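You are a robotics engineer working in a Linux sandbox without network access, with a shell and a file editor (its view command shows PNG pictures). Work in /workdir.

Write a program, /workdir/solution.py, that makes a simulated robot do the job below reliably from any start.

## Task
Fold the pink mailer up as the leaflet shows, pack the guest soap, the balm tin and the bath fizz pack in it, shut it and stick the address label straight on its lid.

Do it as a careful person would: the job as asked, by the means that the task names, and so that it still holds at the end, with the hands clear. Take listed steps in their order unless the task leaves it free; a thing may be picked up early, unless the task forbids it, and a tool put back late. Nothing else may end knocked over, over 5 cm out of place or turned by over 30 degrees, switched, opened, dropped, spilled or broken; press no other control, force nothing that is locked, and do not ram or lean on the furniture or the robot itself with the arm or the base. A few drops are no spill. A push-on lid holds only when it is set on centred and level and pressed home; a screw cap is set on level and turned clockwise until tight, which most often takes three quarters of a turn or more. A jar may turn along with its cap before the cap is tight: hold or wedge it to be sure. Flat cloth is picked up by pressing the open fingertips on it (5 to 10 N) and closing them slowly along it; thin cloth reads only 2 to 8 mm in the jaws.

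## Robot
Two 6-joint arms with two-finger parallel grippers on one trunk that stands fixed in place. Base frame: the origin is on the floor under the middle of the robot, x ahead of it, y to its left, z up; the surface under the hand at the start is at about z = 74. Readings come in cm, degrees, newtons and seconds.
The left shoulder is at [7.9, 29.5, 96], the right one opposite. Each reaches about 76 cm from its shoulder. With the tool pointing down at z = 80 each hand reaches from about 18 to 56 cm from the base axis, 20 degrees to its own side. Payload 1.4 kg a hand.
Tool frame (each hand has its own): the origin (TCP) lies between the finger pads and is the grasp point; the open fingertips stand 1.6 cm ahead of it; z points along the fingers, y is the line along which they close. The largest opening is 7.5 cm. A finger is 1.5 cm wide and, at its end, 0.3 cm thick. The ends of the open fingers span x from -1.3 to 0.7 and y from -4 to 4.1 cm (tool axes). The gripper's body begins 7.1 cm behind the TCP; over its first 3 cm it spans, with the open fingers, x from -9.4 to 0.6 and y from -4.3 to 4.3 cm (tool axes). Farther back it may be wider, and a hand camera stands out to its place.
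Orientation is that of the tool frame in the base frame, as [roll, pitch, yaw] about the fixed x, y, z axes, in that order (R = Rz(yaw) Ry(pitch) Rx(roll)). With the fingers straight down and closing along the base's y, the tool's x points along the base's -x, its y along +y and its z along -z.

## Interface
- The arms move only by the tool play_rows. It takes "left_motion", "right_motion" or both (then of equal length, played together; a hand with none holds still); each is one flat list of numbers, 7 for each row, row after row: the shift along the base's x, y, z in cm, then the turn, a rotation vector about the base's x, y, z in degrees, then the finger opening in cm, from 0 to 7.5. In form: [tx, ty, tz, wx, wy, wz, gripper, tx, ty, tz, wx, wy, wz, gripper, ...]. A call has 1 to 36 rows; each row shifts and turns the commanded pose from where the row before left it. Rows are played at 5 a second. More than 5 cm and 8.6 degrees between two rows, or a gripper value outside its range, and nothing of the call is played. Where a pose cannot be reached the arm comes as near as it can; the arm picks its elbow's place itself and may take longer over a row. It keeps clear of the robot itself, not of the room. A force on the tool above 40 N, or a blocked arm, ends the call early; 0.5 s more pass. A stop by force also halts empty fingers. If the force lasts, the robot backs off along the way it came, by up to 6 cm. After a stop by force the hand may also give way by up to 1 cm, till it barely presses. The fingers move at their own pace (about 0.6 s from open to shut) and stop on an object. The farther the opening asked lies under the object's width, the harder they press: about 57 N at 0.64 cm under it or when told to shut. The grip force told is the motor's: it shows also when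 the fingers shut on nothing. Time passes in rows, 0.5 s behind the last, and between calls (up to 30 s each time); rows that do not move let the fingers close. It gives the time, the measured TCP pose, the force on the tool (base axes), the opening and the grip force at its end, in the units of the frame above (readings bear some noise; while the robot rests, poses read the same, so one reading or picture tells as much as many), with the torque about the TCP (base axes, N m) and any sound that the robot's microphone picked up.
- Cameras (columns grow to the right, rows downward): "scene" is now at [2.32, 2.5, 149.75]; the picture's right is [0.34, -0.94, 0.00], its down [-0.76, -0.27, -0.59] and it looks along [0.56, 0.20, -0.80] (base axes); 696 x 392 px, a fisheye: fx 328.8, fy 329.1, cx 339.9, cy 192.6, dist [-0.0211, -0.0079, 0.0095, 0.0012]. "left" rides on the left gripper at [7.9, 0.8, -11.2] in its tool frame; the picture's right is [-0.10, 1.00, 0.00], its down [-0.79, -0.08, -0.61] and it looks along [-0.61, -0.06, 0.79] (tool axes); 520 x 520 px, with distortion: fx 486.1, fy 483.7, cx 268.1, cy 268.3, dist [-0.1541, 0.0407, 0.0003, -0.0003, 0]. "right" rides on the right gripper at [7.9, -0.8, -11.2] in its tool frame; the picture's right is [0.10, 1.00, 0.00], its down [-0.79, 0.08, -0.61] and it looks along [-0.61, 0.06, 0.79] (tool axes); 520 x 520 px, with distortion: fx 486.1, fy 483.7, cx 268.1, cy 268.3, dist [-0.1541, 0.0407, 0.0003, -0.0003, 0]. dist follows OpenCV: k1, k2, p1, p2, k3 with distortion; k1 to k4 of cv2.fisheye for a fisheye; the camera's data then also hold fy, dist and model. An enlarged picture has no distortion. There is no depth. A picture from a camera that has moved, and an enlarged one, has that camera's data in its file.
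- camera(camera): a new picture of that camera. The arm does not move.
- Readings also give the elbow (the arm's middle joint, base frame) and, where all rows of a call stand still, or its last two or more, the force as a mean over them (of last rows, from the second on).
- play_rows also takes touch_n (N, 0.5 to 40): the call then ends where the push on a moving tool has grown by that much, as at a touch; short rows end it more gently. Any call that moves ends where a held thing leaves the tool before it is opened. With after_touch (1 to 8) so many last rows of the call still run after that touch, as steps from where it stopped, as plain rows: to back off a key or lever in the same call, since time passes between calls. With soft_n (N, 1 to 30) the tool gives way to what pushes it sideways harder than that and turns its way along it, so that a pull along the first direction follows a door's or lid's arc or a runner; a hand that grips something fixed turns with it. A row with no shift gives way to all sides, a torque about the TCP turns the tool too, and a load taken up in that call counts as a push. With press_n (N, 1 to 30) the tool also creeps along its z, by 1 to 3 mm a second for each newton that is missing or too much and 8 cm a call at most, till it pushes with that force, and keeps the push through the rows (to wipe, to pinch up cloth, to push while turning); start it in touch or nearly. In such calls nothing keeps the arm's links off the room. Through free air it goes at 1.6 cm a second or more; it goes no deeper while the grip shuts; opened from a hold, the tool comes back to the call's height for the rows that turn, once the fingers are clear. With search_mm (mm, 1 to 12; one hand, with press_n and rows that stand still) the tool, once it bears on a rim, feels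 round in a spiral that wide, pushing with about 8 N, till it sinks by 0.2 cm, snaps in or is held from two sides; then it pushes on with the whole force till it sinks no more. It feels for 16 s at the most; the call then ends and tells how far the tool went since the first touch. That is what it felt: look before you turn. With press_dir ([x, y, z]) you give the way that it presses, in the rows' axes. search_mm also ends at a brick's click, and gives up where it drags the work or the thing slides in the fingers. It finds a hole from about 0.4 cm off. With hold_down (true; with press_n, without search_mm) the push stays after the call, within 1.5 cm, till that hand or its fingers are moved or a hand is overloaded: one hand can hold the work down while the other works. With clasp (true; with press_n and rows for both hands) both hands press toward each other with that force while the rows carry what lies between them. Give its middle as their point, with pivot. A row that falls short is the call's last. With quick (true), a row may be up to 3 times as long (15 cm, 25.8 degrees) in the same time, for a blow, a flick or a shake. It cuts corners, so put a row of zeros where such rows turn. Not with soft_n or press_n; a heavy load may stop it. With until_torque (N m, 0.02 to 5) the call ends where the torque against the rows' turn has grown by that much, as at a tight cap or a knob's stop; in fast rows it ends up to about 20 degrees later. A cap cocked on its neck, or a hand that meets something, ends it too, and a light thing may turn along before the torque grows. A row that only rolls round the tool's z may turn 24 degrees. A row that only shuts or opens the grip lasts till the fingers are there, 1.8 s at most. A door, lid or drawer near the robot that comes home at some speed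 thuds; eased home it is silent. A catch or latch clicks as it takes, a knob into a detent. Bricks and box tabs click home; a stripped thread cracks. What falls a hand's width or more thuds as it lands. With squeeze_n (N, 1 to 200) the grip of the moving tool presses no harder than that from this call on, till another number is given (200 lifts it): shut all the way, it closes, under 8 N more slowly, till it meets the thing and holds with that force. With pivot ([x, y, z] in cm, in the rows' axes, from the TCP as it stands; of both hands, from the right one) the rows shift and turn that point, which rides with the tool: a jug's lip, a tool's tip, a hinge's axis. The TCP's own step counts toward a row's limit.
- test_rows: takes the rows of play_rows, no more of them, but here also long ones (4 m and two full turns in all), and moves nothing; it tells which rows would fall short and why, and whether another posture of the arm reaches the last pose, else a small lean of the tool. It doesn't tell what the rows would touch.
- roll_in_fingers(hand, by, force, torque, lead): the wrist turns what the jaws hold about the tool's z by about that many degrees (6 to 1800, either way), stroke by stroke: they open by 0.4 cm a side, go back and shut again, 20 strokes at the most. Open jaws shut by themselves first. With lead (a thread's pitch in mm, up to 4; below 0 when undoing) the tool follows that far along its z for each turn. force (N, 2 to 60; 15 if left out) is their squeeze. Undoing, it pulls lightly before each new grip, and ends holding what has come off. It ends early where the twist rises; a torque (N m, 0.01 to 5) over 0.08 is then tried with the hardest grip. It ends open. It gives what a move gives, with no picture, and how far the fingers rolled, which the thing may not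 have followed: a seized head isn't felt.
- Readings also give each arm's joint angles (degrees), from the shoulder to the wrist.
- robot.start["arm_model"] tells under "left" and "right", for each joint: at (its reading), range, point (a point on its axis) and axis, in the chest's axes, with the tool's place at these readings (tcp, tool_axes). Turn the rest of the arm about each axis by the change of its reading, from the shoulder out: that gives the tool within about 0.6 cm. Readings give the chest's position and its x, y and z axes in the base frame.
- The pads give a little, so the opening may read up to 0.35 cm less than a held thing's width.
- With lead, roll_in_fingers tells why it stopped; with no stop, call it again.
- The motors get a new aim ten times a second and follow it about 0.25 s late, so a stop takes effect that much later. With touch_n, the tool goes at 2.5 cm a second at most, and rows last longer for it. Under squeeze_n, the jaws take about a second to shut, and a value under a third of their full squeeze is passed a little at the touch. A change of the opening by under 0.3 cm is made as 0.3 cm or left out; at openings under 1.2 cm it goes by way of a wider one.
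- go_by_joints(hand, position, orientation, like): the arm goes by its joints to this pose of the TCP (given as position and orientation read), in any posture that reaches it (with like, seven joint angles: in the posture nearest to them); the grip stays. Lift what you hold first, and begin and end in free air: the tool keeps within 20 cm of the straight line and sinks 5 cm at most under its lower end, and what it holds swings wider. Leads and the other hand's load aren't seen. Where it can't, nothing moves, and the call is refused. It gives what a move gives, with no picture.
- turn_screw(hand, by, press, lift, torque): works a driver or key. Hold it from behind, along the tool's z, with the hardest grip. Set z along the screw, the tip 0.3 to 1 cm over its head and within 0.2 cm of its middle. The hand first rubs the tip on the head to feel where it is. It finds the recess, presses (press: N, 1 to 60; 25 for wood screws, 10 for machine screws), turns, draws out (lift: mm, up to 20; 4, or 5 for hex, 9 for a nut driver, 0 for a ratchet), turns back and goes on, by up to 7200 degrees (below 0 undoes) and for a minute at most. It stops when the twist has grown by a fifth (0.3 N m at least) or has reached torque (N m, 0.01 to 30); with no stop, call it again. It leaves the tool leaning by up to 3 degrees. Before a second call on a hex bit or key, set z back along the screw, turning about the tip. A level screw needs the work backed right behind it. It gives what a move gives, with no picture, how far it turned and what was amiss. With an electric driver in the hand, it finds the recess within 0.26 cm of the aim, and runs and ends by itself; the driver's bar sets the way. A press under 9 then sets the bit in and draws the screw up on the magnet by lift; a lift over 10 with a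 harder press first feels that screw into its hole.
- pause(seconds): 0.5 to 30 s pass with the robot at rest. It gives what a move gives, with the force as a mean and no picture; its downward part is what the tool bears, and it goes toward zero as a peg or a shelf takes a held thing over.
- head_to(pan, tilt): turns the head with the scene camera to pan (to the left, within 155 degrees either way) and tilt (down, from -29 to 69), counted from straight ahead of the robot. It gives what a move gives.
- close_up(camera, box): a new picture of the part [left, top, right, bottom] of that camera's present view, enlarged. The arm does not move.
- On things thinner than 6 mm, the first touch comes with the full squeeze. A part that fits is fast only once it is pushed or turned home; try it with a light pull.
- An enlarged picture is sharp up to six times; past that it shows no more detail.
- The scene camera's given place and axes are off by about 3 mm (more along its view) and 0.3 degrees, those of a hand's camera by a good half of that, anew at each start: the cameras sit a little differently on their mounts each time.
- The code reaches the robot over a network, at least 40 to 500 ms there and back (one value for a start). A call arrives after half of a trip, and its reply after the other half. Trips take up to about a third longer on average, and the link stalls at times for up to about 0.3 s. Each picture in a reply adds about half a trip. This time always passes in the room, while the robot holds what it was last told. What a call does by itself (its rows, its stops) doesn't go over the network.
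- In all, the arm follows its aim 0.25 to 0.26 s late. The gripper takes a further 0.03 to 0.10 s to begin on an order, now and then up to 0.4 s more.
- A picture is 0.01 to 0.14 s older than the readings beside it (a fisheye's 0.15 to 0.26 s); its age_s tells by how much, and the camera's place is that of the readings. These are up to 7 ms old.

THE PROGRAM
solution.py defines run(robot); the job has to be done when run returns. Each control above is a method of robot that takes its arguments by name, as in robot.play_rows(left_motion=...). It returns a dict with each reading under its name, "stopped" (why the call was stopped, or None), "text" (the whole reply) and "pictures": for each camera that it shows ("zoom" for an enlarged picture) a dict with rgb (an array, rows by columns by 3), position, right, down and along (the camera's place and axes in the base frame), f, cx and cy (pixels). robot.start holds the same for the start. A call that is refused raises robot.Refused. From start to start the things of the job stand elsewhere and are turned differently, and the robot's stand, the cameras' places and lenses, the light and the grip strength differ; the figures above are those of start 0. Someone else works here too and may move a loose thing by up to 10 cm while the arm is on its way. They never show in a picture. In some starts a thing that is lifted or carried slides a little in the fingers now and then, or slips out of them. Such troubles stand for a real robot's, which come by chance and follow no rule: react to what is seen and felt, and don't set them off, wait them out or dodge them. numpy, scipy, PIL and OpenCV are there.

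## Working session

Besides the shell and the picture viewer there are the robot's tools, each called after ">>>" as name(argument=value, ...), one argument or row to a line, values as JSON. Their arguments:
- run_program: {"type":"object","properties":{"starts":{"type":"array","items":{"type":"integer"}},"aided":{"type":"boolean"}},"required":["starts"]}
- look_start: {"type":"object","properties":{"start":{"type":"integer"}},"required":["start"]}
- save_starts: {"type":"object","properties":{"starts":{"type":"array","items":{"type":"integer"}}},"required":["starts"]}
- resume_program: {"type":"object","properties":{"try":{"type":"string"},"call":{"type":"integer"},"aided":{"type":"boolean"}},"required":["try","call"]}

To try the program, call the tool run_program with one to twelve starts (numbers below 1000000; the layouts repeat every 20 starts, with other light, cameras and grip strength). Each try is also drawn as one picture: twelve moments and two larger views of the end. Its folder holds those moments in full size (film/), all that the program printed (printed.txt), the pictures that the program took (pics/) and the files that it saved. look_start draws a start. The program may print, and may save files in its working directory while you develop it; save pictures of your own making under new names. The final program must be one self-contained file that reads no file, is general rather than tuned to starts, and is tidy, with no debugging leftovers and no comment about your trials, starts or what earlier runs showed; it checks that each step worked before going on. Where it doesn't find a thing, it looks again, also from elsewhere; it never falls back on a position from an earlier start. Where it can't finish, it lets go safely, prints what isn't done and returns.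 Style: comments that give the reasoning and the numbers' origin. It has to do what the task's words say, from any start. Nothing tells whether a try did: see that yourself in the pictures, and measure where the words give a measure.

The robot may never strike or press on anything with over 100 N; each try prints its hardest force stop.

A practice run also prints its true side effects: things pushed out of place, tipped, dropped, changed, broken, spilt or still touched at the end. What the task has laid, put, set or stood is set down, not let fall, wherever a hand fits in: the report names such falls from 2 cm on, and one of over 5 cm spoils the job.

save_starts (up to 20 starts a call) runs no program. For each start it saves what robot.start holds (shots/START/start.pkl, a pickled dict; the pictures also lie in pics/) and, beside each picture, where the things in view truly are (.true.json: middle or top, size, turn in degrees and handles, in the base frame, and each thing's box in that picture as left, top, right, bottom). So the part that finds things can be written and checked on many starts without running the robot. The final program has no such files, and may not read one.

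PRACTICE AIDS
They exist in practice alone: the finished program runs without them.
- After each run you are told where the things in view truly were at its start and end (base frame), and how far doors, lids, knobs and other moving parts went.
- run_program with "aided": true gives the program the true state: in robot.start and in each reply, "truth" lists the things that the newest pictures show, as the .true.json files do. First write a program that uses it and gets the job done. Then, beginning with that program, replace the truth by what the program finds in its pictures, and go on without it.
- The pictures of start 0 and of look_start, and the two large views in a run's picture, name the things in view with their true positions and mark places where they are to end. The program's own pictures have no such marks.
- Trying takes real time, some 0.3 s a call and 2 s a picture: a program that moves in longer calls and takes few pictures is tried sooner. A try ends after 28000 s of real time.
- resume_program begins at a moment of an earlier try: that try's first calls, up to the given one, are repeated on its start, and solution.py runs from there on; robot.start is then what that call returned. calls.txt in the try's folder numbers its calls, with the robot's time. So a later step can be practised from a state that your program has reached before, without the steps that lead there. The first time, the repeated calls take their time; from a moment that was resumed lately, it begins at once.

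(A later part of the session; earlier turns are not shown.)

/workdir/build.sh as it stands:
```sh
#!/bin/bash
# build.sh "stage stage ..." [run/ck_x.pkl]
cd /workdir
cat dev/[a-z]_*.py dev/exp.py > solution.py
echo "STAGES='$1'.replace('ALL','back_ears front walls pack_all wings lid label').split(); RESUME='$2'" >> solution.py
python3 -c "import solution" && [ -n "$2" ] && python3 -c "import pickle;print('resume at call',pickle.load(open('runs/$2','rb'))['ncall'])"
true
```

```bash
cd /workdir && cat dev/a_kin.py dev/b_model.py dev/b_shape.py dev/c_see.py
```

```text
"""Fold the pink mailer, pack the three gifts, shut it and stick the address label on.

The order is the leaflet's: back and front wall with their ears, side walls rolled over the ears till their tabs click,
gifts, the lid's wings and tuck, lid, label.

Three things shape the program:
- The arms are soft and their readings are some degrees off. So the flat blank first serves to calibrate arms and cameras,
  and every move carries the force that it is to exert, which is turned into an offset of the joints' aim.
- Creases spring back to about half of the angle that they were bent to. So flaps are bent far past square, and then stand by themselves.
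- Things slip or get moved. So a model of the mailer is matched to a picture after each step, and a step is repeated till it is seen to be done.

Units are cm, degrees, newtons and seconds. The mailer's frame lies under the middle of its base: u toward the back wall, v to the left, z up.
"""
import copy
import re
from functools import partial
from itertools import product

import cv2
import numpy as np
from scipy.optimize import least_squares
from scipy.spatial.transform import Rotation as Rot

HANDS = ("left", "right")
SIDE = {"left": 1, "right": -1}
OTHER = {"left": "right", "right": "left"}
X, Y, Z = np.eye(3)


# ---- Poses and arm kinematics ----------------------------------------------------------------------------------------------------------------------


def unit(v):
    v = np.asarray(v, float)
    return v / np.linalg.norm(v)


def rot(axis, deg):
    return cv2.Rodrigues(unit(axis) * np.radians(deg))[0]


def rotvec(R):
    """Rotation vector of R in degrees."""
    return Rot.from_matrix(R).as_rotvec(degrees=True)


def from_rotvec(w):
    return cv2.Rodrigues(np.radians(np.asarray(w, float)))[0]


def pose(R=None, p=(0, 0, 0)):
    T = np.eye(4)
    if R is not None:
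        T[:3, :3] = R
    T[:3, 3] = p
    return T


def inv(T):
    return pose(T[:3, :3].T, -T[:3, :3].T @ T[:3, 3])


def apply(T, pts):
    return np.asarray(pts, float) @ T[:3, :3].T + T[:3, 3]


def about(point, axis, deg):
    """The turn about an axis through a point."""
    R = rot(axis, deg)
    return pose(R, np.asarray(point) - R @ point)


# Link lengths and joint ranges are those of the robot's arm model, without its fixed third joint.
UPPER, FORE, FORE_BEND, WRIST = 26.4, np.hypot(24.5, 6.0), np.degrees(np.arctan2(6.0, 24.5)), 7.4
TOOL_HOME = np.array([[0., 0, 1], [0, 1, 0], [-1, 0, 0]])
TCP_FROM_WRIST = np.array([4.4, 0, 16.63])
LOW = np.array([-140., -88, 2, -88, -88, -118])
HIGH = np.array([140., 118, 175, 88, 88, 118])


def links(hand, q):
    """Frames at the shoulder, elbow, wrist pitch, wrist centre and TCP."""
    T1 = pose(rot(Z, q[0]), (6, 30 * SIDE[hand], 96)) @ pose(rot(Y, q[1]), (2, 0, 0))
    T2 = T1 @ pose(rot(Y, q[2] - 90), (0, 0, UPPER))
    T3 = T2 @ pose(rot(Y, q[3]), (24.5, 0, 6))
    T4 = T3 @ pose(rot(Z, q[4]) @ rot(X, q[5]) @ TOOL_HOME, (WRIST, 0, 0))
    return T1, T2, T3, T4, T4 @ pose(p=TCP_FROM_WRIST)


def fk(hand, q):
    return links(hand, q)[-1]


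def ik(hand, T):
    """Joint angles for a TCP pose and the margin (degrees) to the nearest limit; below 0 it is out of reach."""
    R = T[:3, :3]
    w = T[:3, 3] - R @ TCP_FROM_WRIST - (6, 30 * SIDE[hand], 96)
    q1 = np.degrees(np.arctan2(w[1], w[0]))
    M = rot(Z, -q1) @ R @ TOOL_HOME.T
    pitch = np.arctan2(-M[2, 0], M[0, 0])
    if pitch < -np.pi / 2:
        pitch += 2 * np.pi
    q5 = np.degrees(np.arcsin(np.clip(M[1, 0], -1, 1)))
    q6 = np.degrees(np.arctan2(-M[1, 2], M[1, 1]))
    r, h = np.hypot(w[0], w[1]) - 2 - WRIST * np.cos(pitch), w[2] + WRIST * np.sin(pitch)
    d = np.hypot(r, h)
    bend = np.degrees(np.arccos(np.clip((d * d - UPPER ** 2 - FORE ** 2) / (2 * UPPER * FORE), -1, 1)))
    q2 = np.degrees(np.arctan2(r, h) - np.arccos(np.clip((d * d + UPPER ** 2 - FORE ** 2) / (2 * UPPER * d), -1, 1)))
    q3 = bend + FORE_BEND
    q = np.array([q1, q2, q3, np.degrees(pitch) - q2 - q3 + 90, q5, q6])
    return q, min((q - LOW).min(), (HIGH - q).min(), 5 * (UPPER + FORE - 0.5 - d))


def reachable(hand, T):
    """T, or else what becomes of it when the joints stay within their limits."""
    return fk(hand, np.clip(ik(hand, T)[0], LOW + 1.5, HIGH - 1.5))


def read_pose(hand, reply):
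    return pose(Rot.from_euler("xyz", reply[hand + "_orientation"], degrees=True).as_matrix(), reply[hand + "_position"])


def between(A, B):
    """The shift and the turn, in the base's axes, that lead from A to B."""
    return np.r_[B[:3, 3] - A[:3, 3], rotvec(B[:3, :3] @ A[:3, :3].T)]


def blend(A, B, t):
    return pose(from_rotvec(t * rotvec(B[:3, :3] @ A[:3, :3].T)) @ A[:3, :3], (1 - t) * A[:3, 3] + t * B[:3, 3])


def aim(heading, tilt, roll=0):
    """Tool axes: the fingers point down, leaning by tilt toward heading; at roll 0 the camera is on the near side."""
    return rot(Z, heading) @ rot(Y, -tilt) @ rot(Z, roll) @ np.diag([-1., 1, -1])


def jacobian(hand, q, point):
    """Shift (m) of a point of the tool and the tool's turn, for each radian of each joint."""
    T1, T2, T3, T4, T = links(hand, q)
    axes = [Z, T1[:3, 1], T2[:3, 1], T3[:3, 1], T3[:3, 2], T4[:3, 2]]
    origins = [np.array([6, 30 * SIDE[hand], 96])] + [F[:3, 3] for F in (T1, T2, T3, T4, T4)]
    return np.array([np.r_[np.cross(a, apply(T, point) - o) / 100, a] for a, o in zip(axes, origins)]).T


# ---- Models of the mailer, the cameras and the robot -----------------------------------------------------------------------------------------------

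# The card's thickness, as the jaws read it.
CARD = 0.26


def _mirrored(half):
    return half + [(u, -v) for u, v in reversed(half)]


def _panels():
    """For each panel: its parent, a point and the axis of its crease, and its outline in the flat blank, measured in enlarged pictures."""
    notch = [(-11.05 + 1.1 * np.cos(a), 1.1 * np.sin(a)) for a in np.radians([90, 65, 40, 15])]
    ear = [(5.95, 8.48), (5.95, 13.45), (6.3, 13.8), (9.2, 13.8), (10.6, 11.4), (10.8, 8.48)]
    P = {
        "base": (None, (0, 0), None, _mirrored([(5.65, 8.83), (-5.65, 8.83)])),
        "front": ("base", (-5.65, 0), Y, _mirrored([(-5.65, 8.6), (-11.05, 8.6)] + notch)),
        "back": ("base", (5.65, 0), -Y, _mirrored([(5.65, 8.6), (11.0, 8.6)])),
        "lid": ("back", (10.96, 0), -Y, _mirrored([(10.96, 7.83), (22.1, 7.83)])),
        "tuck": ("lid", (21.96, 0), -Y, _mirrored([(21.96, 7.35), (24.9, 7.35), (25.9, 7.05), (26.65, 6.3), (26.95, 5.3)])),
    }
    for hand, s in SIDE.items():
        def side(points, su=1):
            return [(su * u, s * v) for u, v in points]
        P[hand + " outer"] = ("base", (0, s * 8.83), s * X, side([(5.78, 8.83), (5.78, 14.24), (-5.78, 14.24), (-5.78, 8.83)]))
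        P[hand + " top"] = (hand + " outer", (0, s * 14.12), s * X, side([(5.38, 14.12), (5.38, 14.82), (-5.38, 14.82), (-5.38, 14.12)]))
        P[hand + " inner"] = (hand + " top", (0, s * 14.82), s * X, side([(5.38, 14.82), (5.15, 20.02), (-5.15, 20.02), (-5.38, 14.82)]))
        P[hand + " front ear"] = ("front", (0, s * 8.48), s * X, side(ear, -1))
        P[hand + " back ear"] = ("back", (0, s * 8.48), s * X, side(ear))
        P[hand + " wing"] = ("lid", (0, s * 7.7), s * X, side(
            [(11.25, 7.7), (11.45, 8.7), (12.3, 9.85), (13.9, 11.1), (16.0, 12.2), (19.95, 12.2), (21.45, 7.7)]))
    return P


PANELS = _panels()


def panel_poses(angles):
    """The pose that takes each panel from the flat blank to where it is, given the angles of the creases."""
    out = {}
    for name, (parent, pivot, axis, _) in PANELS.items():
        out[name] = pose(p=(0, 0, CARD / 2)) if parent is None else out[parent] @ about((*pivot, 0), axis, angles.get(name, 0))
    return out


def halved(image):
    return cv2.resize(image, None, fx=0.5, fy=0.5, interpolation=cv2.INTER_AREA)


class View:
    """A picture with its camera: T is the pose, f and c are focal lengths and centre, k is the distortion."""

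    def __init__(self, pic):
        self.rgb = np.asarray(pic["rgb"], np.float32)
        axes = np.c_[pic["right"], pic["down"], pic["along"]]
        self.T = pose(Rot.from_matrix(axes).as_matrix(), pic["position"])
        self.f, self.c = np.array([pic["f"], pic.get("fy", pic["f"])]), np.array([pic["cx"], pic["cy"]])
        self.model, self.k = pic.get("model"), pic.get("dist")

    def pixels(self, cam):
        """Pixels of points given in the camera's own frame."""
        xy = cam[..., :2] / np.maximum(cam[..., 2:], 1e-3)
        r2 = (xy ** 2).sum(-1, keepdims=True) + 1e-12
        if self.model == "fisheye":
            t = np.arctan(np.sqrt(r2))
            xy = xy * t * np.polyval([*self.k[3::-1], 1], t * t) / np.sqrt(r2)
        elif self.model:
            r2 = np.minimum(r2, 1.5)
            xy = xy * (1 + self.k[0] * r2 + self.k[1] * r2 ** 2 + self.k[4] * r2 ** 3)
        return xy * self.f + self.c

    def project(self, pts):
        return self.pixels(apply(inv(self.T), pts))

    def on_level(self, px, z):
        """Where the ray through a pixel of an enlarged picture, which has no distortion, meets the height z."""
        ray = self.T[:3, :3] @ np.r_[(px - self.c) / self.f, 1]
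        return self.T[:3, 3] + ray * (z - self.T[2, 3]) / ray[2]

    def from_above(self, x, y, z, image=None):
        """The picture, or an image of the same size, spread on a level grid."""
        return self.sample(self.project(np.stack([x, y, np.full_like(x, z)], -1)), image)

    def halved(self):
        view = copy.copy(self)
        view.rgb, view.f, view.c = halved(self.rgb), self.f / 2, self.c / 2 - 0.25
        return view

    def inside(self, px, margin=2):
        h, w = self.rgb.shape[:2]
        return (px[..., 0] >= margin) & (px[..., 0] < w - 1 - margin) & (px[..., 1] >= margin) & (px[..., 1] < h - 1 - margin)

    def sample(self, px, image=None):
        px = np.asarray(px, np.float32)
        return cv2.remap(self.rgb if image is None else image, px[..., 0], px[..., 1], cv2.INTER_LINEAR)


def block(xs, ys, zs):
    """The corners of a box."""
    return np.array([(x, y, z) for x in xs for y in ys for z in zs], float)


def drum(a, b, radius, sides=8):
    """The corners of a prism from a to b."""
    axis = unit(np.subtract(b, a))
    spoke = radius * unit(np.cross(axis, (0.1, 0.2, 0.3)))
    return np.array([end + rot(axis, deg) @ spoke for end in np.array([a, b]) for deg in range(0, 360, 360 // sides)])


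# The hand in tool axes, the wrist and the forearm in their links' axes: from the robot's description and its outline in the pictures.
FINGER = [np.r_[block((-0.6, 0.6), (0, 0.3), [1.6]), block((-2.9, 0.6), (0, 0.7), [-0.9])],
          np.r_[block((-2.9, 0.6), (0, 0.7), [-0.9]), block((-6.3, 0.6), (0, 2.3), [-4.5])],
          np.r_[block((-6.3, 0.6), (0, 2.3), [-4.5]), block((-10.3, 0.6), (0, 2.3), (-5.8, -8.2))]]
PALM = [block((-10.2, 0.6), (-4.4, 4.4), (-7.1, -9.3)), block((-10, -7), (-1.5, 1.5), (-9, -12)), drum((-4.4, 0, -9.3), (-4.4, 0, -19), 3.2),
        block((7.3, 10.2), (-2, 2), (-10.6, -13.8)), drum((8.5, 0, -13), (-1.5, 0, -12), 0.8)]
WRIST_PARTS = [block((4.4, 10.4), (-3, 3), (3, 9.0)), drum((0, -3.6, 0), (0, 3.6, 0), 3.6), block((0, 7.4), (-2.5, 2.5), (0, 6))]
FOREARM = [drum((4, 0, 6), (24.5, 0, 6), 3.2), block((-4, 8), (-4, 4), (-4, 9))]
WRIST_BODIES = slice(11, 14)


def arm_parts(hand, q, width):
    """The arm as convex bodies (their corners in the base frame): the two fingertips first."""
    _, elbow, pitch, _, tcp = links(hand, q)
    fingers = [(part + (0, width / 2, 0)) * (1, s, 1) for part in FINGER for s in (1, -1)]
    return [apply(T, part) for T, parts in ((tcp, fingers + PALM), (pitch, WRIST_PARTS), (elbow, FOREARM)) for part in parts]


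def _directions(n=700):
    """Directions spread evenly over the sphere, and the six axes."""
    z, turn = np.linspace(-1, 1, n), np.arange(n) * np.pi * (3 - np.sqrt(5))
    return np.r_[np.c_[np.sqrt(1 - z * z) * np.cos(turn), np.sqrt(1 - z * z) * np.sin(turn), z], np.eye(3), -np.eye(3)].T


DIRECTIONS = _directions()


class Fences:
    """Convex bodies to keep clear of."""

    def __init__(self, bodies):
        self.low = np.array([(body @ DIRECTIONS).min(0) for body in bodies], np.float32)

    def gaps(self, bodies):
        """The gap from each of these bodies to each fence: the widest slab that fits between the two."""
        high = np.array([(body @ DIRECTIONS).max(0) for body in bodies], np.float32)
        return (self.low - high[:, None]).max(-1)


def panel_bodies(box, angles):
    return {name: apply(box @ T, [(u, v, z) for u, v in PANELS[name][3] for z in (-CARD / 2, CARD / 2)]) for name, T in panel_poses(angles).items()}


# The plate that bears the arms and the two shoulder posts, as seen from the head.
TRUNK = [block((-10, 15.5), (-44, 44), (60, 85)), drum((6, 30, 85), (6, 30, 101), 4.5), drum((6, -30, 85), (6, -30, 101), 4.5)]


# ---- Seeing ----------------------------------------------------------------------------------------------------------------------------------------


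def tint(rgb):
    """The card lacks green, while the wood's green lies midway between its red and blue. Shade cancels out."""
    return (rgb[..., 0] + rgb[..., 2] - 2 * rgb[..., 1]) / (rgb.sum(-1) + 30)


def pinkness(rgb, wood):
    """0 on the wood and 1 on the card, whose tint is about 0.1 higher. The card is hardly brighter than the wood; where a camera overexposes
    both, the card's tint fades to nothing as its green nears 255."""
    card = np.minimum(tint(wood) + 0.1, (255 - np.minimum(rgb[..., 1], wood[1] + 10)) / 600)
    return (tint(rgb) - tint(wood)) / np.maximum(card - tint(wood), 0.035)


def flat_mask(scale, size, turn=0.0):
    """The flat blank seen from above: rows run along x, columns along y, the base's middle in the centre."""
    mask = np.zeros((size, size), np.uint8)
    for panel in PANELS.values():
        pts = np.array(panel[3]) @ rot(Z, turn)[:2, :2].T
        cv2.fillPoly(mask, [np.round(16 * (pts[:, ::-1] * scale + size // 2)).astype(np.int32)], 1, shift=4)
    return mask


def flat_outline():
    """Points 3 mm apart on the blank's outline and their outward normals, without those in its narrow slits."""
    scale, size = 40, 2400
    mask = flat_mask(scale, size)
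    c = max(cv2.findContours(mask, cv2.RETR_EXTERNAL, cv2.CHAIN_APPROX_NONE)[0], key=len)[:, 0, ::-1].astype(float)
    t = np.roll(c, -5, 0) - np.roll(c, 5, 0)
    n = (np.c_[t[:, 1], -t[:, 0]] / (np.linalg.norm(t, axis=1)[:, None] + 1e-9))[::12]
    c = c[::12]
    free = mask[tuple((c + 0.6 * scale * n).astype(int).T)] == 0
    return np.c_[(c[free] - size // 2) / scale, np.full(free.sum(), CARD)], np.c_[n[free], np.zeros(free.sum())]


OUTLINE, OUTWARD = flat_outline()


def nudge(x):
    """The pose of a shift x[:3] and a turn x[3:6]."""
    return pose(from_rotvec(x[3:6]), x[:3])


def level(x, y, z, yaw):
    """The pose of a thing that lies flat."""
    return pose(rot(Z, yaw), (x, y, z))


def apart(A, B):
    """How far two places differ: cm of shift, with three degrees of turn counted as one."""
    return np.linalg.norm(between(A, B) / (1, 1, 1, 3, 3, 3))


def within(frame, place, length, width):
    """Whether a place lies within that length and width of a frame's origin."""
    return bool((abs(apply(inv(frame), place[:3, 3])[:2]) < (length, width)).all())


def yaw_of(T):
    return np.degrees(np.arctan2(T[1, 0], T[0, 0]))


def search_blank(view, table):
    """The flat blank's place anywhere on the table, or None: its shape has to be pink, and a 2 cm band around it must not be."""
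    scale, size = 2, 121
    x, y = np.meshgrid(np.arange(-20, 100, 1 / scale), np.arange(-70, 70, 1 / scale), indexing="ij")
    rgb = cv2.GaussianBlur(view.from_above(x, y, table), (0, 0), 0.8)
    lit = rgb.mean(-1) > 90
    top = rgb[lit & (x > 20) & (x < 65) & (abs(y) < 45)]
    pink = pinkness(rgb, np.median(top[tint(top) < np.percentile(tint(top), 70)], axis=0))
    seen = ((pink > 0.5) & lit).astype(np.float32) - ((pink < 0.3) & lit)
    best = (-1,)
    for yaw in range(-180, 180, 3):
        mask = flat_mask(scale, size, yaw)
        template = 1.5 * mask.astype(np.float32) - 0.5 * cv2.dilate(mask, np.ones((9, 9))).astype(np.float32)
        _, score, _, (col, row) = cv2.minMaxLoc(cv2.matchTemplate(seen, template, cv2.TM_CCORR))
        at = row + size // 2, col + size // 2
        best = max(best, (score / abs(template).sum(), x[at], y[at], table, yaw))
    search_blank.dev = best[0], seen, pink  #dev
    return level(*best[1:]) if best[0] > 0.35 else None


class Sighting:
    """The flat blank's outline matched in one picture; blank is its pose in the camera's frame. The edge is sought across the outline within ever
    shorter reaches (pixels): first as a change of colour, at last as the sharpest step. Dark areas are the robot."""

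    def __init__(self, view, blank, reaches):
        self.view, self.blank = view, blank
        rgb = view.rgb
        pink = cv2.GaussianBlur(rgb[..., 0] + rgb[..., 2] - 2 * rgb[..., 1], (0, 0), 1.2)
        box = np.ones((9, 9))
        dark = (rgb.mean(-1) < 0.5 * np.percentile(rgb.mean(-1), 80)).astype(np.uint8)
        hidden = cv2.dilate(cv2.morphologyEx(dark, cv2.MORPH_OPEN, box), box).astype(np.float32)
        x = np.zeros(6)
        for reach in reaches:
            p, along, out = (view.pixels(apply(self.blank, OUTLINE + 0.05 * d)) for d in (0, np.cross(Z, OUTWARD), OUTWARD))
            n = (along - p)[:, ::-1] * (-1, 1)
            n *= (np.sign(((out - p) * n).sum(1)) / (np.linalg.norm(n, axis=1) + 1e-9))[:, None]
            steps = np.linspace(-reach, reach, max(41, 2 * reach + 1))
            line = p[:, None] + steps[:, None] * n[:, None]
            if reach > 5:
                edge = -np.gradient(view.sample(line, pink), steps, axis=1)
            else:
                slope = np.gradient(view.sample(line), steps, axis=1)
                edge = np.linalg.norm(slope, axis=-1) * (slope[..., 2] < 0)
            clear = view.inside(line, 4) & (view.sample(line, hidden) < 0.1)
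            edge *= clear
            k = edge.argmax(1)
            visible = clear[:, len(steps) // 2]
            ok = (edge.max(1) > 3) & view.inside(p) & (k > 0) & (k < len(steps) - 1)
            self.points, self.normals, self.found = OUTLINE[ok], n[ok], line[ok, k[ok]]
            fit = least_squares(lambda x: np.r_[self.misfit(blank @ nudge(x)), x / (2, 2, 2, 4, 4, 4)], x, loss="cauchy", f_scale=reach / 6)
            x, self.blank = fit.x, blank @ nudge(fit.x)
        hits = (abs(self.misfit(self.blank)) < 1.5).sum()
        self.good = hits > 70 and hits > 0.7 * visible.sum()
        self.information = fit.jac.T @ fit.jac
        around = view.pixels(apply(self.blank, OUTLINE + 1.5 * OUTWARD))
        self.wood = np.median(view.sample(around[None])[0, ok], axis=0) if ok.any() else None

    def misfit(self, blank):
        return ((self.view.pixels(apply(blank, self.points)) - self.found) * self.normals).sum(1)


def cut_edges(name):
    """The sides of a panel that are no creases, as strips of the card's thickness, and the ways they face."""
    corners = np.array([(u, v, 0) for u, v in PANELS[name][3]], float)
    creases = [((*pivot, 0), axis) for other, (parent, pivot, axis, _) in PANELS.items() if parent and name in (other, parent)]
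    strips, facing = [], []
    for a, b in zip(corners, np.roll(corners, -1, 0)):
        if not any(abs(np.cross(np.array([a, b]) - pivot, axis)).max() < 0.25 for pivot, axis in creases):
            out = unit(np.cross(b - a, Z))
            strips.append(np.array([a, b, b, a]) + np.outer((1, 1, -1, -1), CARD / 2 * Z))
            facing.append(out * np.sign(out @ (a - corners.mean(0))))
    return corners, np.reshape(strips, (-1, 4, 3)), np.reshape(facing, (-1, 3))


SHAPES = {name: cut_edges(name) for name in PANELS}


def fill(image, px, value):
    cv2.fillPoly(image, [np.round(16 * np.clip(px, -1e4, 1e4)).astype(np.int32)], value, shift=4)


def shadow(view, bodies):
    """The pixels that convex bodies cover."""
    mask = np.zeros(view.rgb.shape[:2], np.uint8)
    for body in bodies:
        fill(mask, cv2.convexHull(view.project(body).astype(np.float32)), 1)
    return mask


def climb(score, x, steps, rounds=4):
    """The nearest summit of a score, sought along one number after the other with ever shorter steps."""
    x, best = np.array(x, float), score(x)
    for scale in 0.5 ** np.arange(rounds):
        before = -np.inf
        while best > before:
            before = best
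            for step in scale * np.r_[np.diag(steps), -np.diag(steps)]:
                while (trial := score(x + step)) > best:
                    x, best = x + step, trial
    return x, best


class Likeness:
    """How well a drawing of the mailer matches a picture. Its faces are pink; its cut edges show the flutes as a fine, hard pattern."""

    def __init__(self, view, wood, hiding):
        self.view = view.halved()
        grey, square = np.log(cv2.GaussianBlur(view.rgb[..., 1], (0, 0), 0.7) + 15), np.ones((7, 7))
        rough = cv2.morphologyEx(grey, cv2.MORPH_CLOSE, square) - cv2.morphologyEx(grey, cv2.MORPH_OPEN, square)
        free = 1 - cv2.dilate(shadow(self.view, hiding), square)
        pink = np.clip((pinkness(self.view.rgb, wood) - 0.5) / 0.3, -1, 1).astype(np.float32)
        closed = cv2.morphologyEx(pink, cv2.MORPH_CLOSE, square[:5, :5])
        self.face = pink * free
        self.edge = cv2.GaussianBlur(np.clip(halved(rough) / 0.2 - 0.4, 0, 3) + closed - pink - 1, (0, 0), 0.7) * free

    def drawing(self, box, angles):
        """1 on faces and 2 on cut edges; the higher panels cover the lower."""
        image = np.zeros(self.face.shape, np.uint8)
        poses, seen = panel_poses(angles), inv(self.view.T) @ box
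        for name in sorted(PANELS, key=lambda name: apply(poses[name], SHAPES[name][0])[:, 2].mean()):
            (corners, strips, facing), T = SHAPES[name], seen @ poses[name]
            fill(image, self.view.pixels(apply(T, corners)), 1)
            for strip in self.view.pixels(apply(T, strips[facing @ unit(inv(T)[:3, 3]) > 0.55])):
                fill(image, strip, 2)
        return image

    def score(self, box, angles):
        image = self.drawing(box, angles)
        return self.face[image == 1].sum() + self.edge[image == 2].sum()

    def share(self, box, angles):
        """The share of the drawn faces that is pink in the picture."""
        seen = self.face[self.drawing(box, angles) == 1]
        return (seen > 0).sum() / max(1, np.count_nonzero(seen))

    def placed(self, box, angles):
        """The best match anywhere in the picture; one that lies far from the expected place must be clearly better."""
        found = [box]
        for turn in range(-40, 41, 8):
            turned = box @ pose(rot(Z, turn))
            overlap = cv2.matchTemplate(np.pad(self.face, 90), (self.drawing(turned, angles) > 0).astype(np.float32), cv2.TM_CCORR)
            turned[:3, 3] = self.view.on_level(self.view.project(box[:3, 3]) + cv2.minMaxLoc(overlap)[3] - 90, box[2, 3])
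            found.append(turned)
        return max(found, key=lambda place: self.score(place, angles) - 150 * min(8, apart(place, box)))

    def fit(self, box, angles, loose):
        """The mailer's place and the angles of the loose panels."""
        def state(x):
            return box @ level(x[0], x[1], 0, x[2]), angles | dict(zip(loose, x[3:] + coupling * x[0]))

        def score(x):
            return self.score(*state(x)) - 0.5 * abs(x[3:] - expected).sum()

        # The upright lid (16 cm with its tuck) leans by 3.6 degrees against each cm of shift, so that its top edge keeps its match.
        expected, coupling = np.array([angles[name] for name in loose]), np.array([3.6 * (name == "lid") for name in loose])
        box, x = self.placed(box, angles), np.r_[0., 0, 0, expected]
        for _ in range(2):
            for k, name in enumerate(loose, 3):
                x = max([x] + [np.r_[x[:k], angle, x[k + 1:]] for angle in range(-60 * ("front ear" in name), 121, 2)], key=score)
            x, _ = climb(score, x, [0.4, 0.4, 2] + [4] * len(loose))
        return state(x)


LABEL, TIN, UPTURNED = "address label", "balm tin", "upturned tin"
# Length, width (across which they are gripped) and height, measured in enlarged pictures. Only the tin's lid is yellow.
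GIFTS = {"guest soap": (4.0, 6.2, 2.2), "bath fizz pack": (7.8, 3.8, 2.4), TIN: (4.7, 4.7, 2.1)}
BODIES = {name: block((-a / 2, a / 2), (-b / 2, b / 2), (0, c)) for name, (a, b, c) in (GIFTS | {LABEL: (9, 6, 0)}).items()}
BODIES[TIN] = drum((0, 0, 0), (0, 0, 2.1), 2.35, 24)
COLOURED = BODIES | {TIN: drum((0, 0, 1.2), (0, 0, 2.1), 2.35, 24), UPTURNED: BODIES[TIN]}
GLOSSY = {TIN: COLOURED[TIN][24:], UPTURNED: drum((0, 0, 0.9), (0, 0, 2.1), 2.35, 24)}
# In the label's frame: the label's first 2.7 cm jut out over the feeder's edge.
FEEDER = block((-1.8, 9.7), (-6, 6), (-7.5, 0))
BOARD = block((-11.5, 11.5), (-6, 6), (0, 0.8))


def colours(rgb, wood):
    """Masks of the colours that matter. Red and blue are taken against green, and all against the table's wood, which cancels the light's cast.
    Where a camera overexposes, they are washed out by up to a third, which the gain makes up for."""
    rgb = cv2.GaussianBlur(rgb, (0, 0), 1)
    ratio, gain = np.log((rgb + 8) / (wood + 8)), np.interp(np.minimum(rgb.max(-1), wood[1]), (220, 255), (1, 1.5))
    red, blue, light = gain * (ratio[..., 0] - ratio[..., 1]), gain * (ratio[..., 2] - ratio[..., 1]), ratio.mean(-1)
    grey = (blue - red > 0.11) & (blue > 0.04) & (blue < 0.33) & (abs(red + 0.09) < 0.11)
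    paper = light > np.maximum(-0.25, cv2.dilate(light, np.ones((len(light) // 4,) * 2)) - 0.3)
    yellow = (blue < -0.27) & (red < 0.2)
    return {"guest soap": (blue > 0.29) & (red > 0.03),
            "bath fizz pack": (red < -0.25) & (blue < 0.25) & (light > -1.6),
            TIN: yellow,
            UPTURNED: yellow | grey & (blue - red > 0.15),
            LABEL: grey & paper,
            "dark": (blue > 0) & (light < -0.4) | grey & ~paper,
            "pale": grey & (light > -0.6),
            "cloth": (blue < -0.25) & (light > -0.6) | (blue > 0.33) & (red < 0)}


def candidates(view, wood, name, z):
    """Middles of the patches, seen from above at height z, that have a thing's colour and about its size; the likeliest first."""
    x, y = np.meshgrid(np.arange(15, 75, 0.25), np.arange(-65, 65, 0.25), indexing="ij")
    masks = colours(view.from_above(x, y, z), wood)
    mask = masks[name].astype(np.uint8)
    mask = cv2.morphologyEx(cv2.morphologyEx(mask, cv2.MORPH_OPEN, np.ones((3, 3))), cv2.MORPH_CLOSE, np.ones((15, 15)))
    _, _, stats, middles = cv2.connectedComponentsWithStats(mask)
    misfit = abs(np.log(stats[:, cv2.CC_STAT_AREA] / 16 / np.ptp(COLOURED[name][:, :2], axis=0).prod()))
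    if name == LABEL:
        misfit += 1 - 3 * cv2.blur(masks["dark"].astype(np.float32), (60, 60))[tuple(middles[:, ::-1].astype(int).T)].clip(0, 0.4)
    return [level(15 + middles[k, 1] / 4, -65 + middles[k, 0] / 4, z, 0) for k in np.argsort(misfit)[:6] if misfit[k] < 1.1]


def match_thing(view, wood, name, guess, turns=(0,), near=False, hiding=()):
    """The place near guess where a thing's outline covers most of its colour, and that colour's share in it, less what spills over.
    White is part of the wrappers, so it counts a little for them. Only a near camera can also tell the distance."""
    masks, free = colours(view.rgb, wood), shadow(view, hiding) == 0
    worth = np.select([masks[name], masks[LABEL]], [1, 0.3], -1).astype(np.float32)
    worth = cv2.morphologyEx(worth, cv2.MORPH_CLOSE, np.ones((9, 9))) * free
    body, ray = COLOURED[name], unit((guess - view.T)[:3, 3])
    across = unit(np.cross(ray, Z))
    axes = np.c_[across, np.cross(across, ray), ray] if near else guess[:3, :3] * (1, 1, 0)

    def place(x):
        return pose(p=axes @ x[:3]) @ guess @ pose(rot(Z, x[3]))

    def cover(body, x):
        return shadow(view, [apply(place(x), body)]) > 0

    def matt(x):
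        """From near by, the tin's top mirrors the lamp or the dark hand: where it has no colour, it is left out."""
        return cover(body, x) > (cover(GLOSSY[name], x) & ~masks[name] if name in GLOSSY and near else False)

    def score(x):
        return worth[matt(x)].sum() - 30 * abs(x[:2]).sum() - 700 * x[2] ** 2

    x = max((climb(score, np.r_[0., 0, 0, turn], (0.5, 0.5, 0.5, 8), 5) for turn in turns), key=lambda found: found[1])[0]
    if name == LABEL and len(turns) > 1:
        x = max(x, x + (0, 0, 0, 180), key=lambda x: masks["dark"][cover(FEEDER, x)].sum())
    spill = masks[name][cover(body * (1.4, 1.4, 1), x) > cover(body, x)].sum()
    return place(x), (masks[name][matt(x) & free].sum() - 1.5 * spill) / ((matt(x) & free).sum() + 100)
```

```bash
cd /workdir && ./build.sh "prepare x_v ALL" && python3 dry.py ALL 11 | tail -5
```

```text
   walls t=342 hands=0.4[4, 6]@104 cmd hands=1.7[11, 11]@126 cmd trunk=1.9[9]@127 card=-3.5[3, 13]@128
   pack_all t=423 card=-0.9[2, 13]@155 stuff=0.5[0, 3]@159
   wings t=525 hands=2.4[6, 11]@192 cmd trunk=0.7[9]@187 card=-2.0[5, 3]@188
   lid t=577 card=-0.5[2, 3]@230 joint=9.8[3]@229
   label t=643 cmd hands=1.2[3, 1]@246 card=0.2[2, 3]@246 stuff=0.9[1, 0]@240
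```

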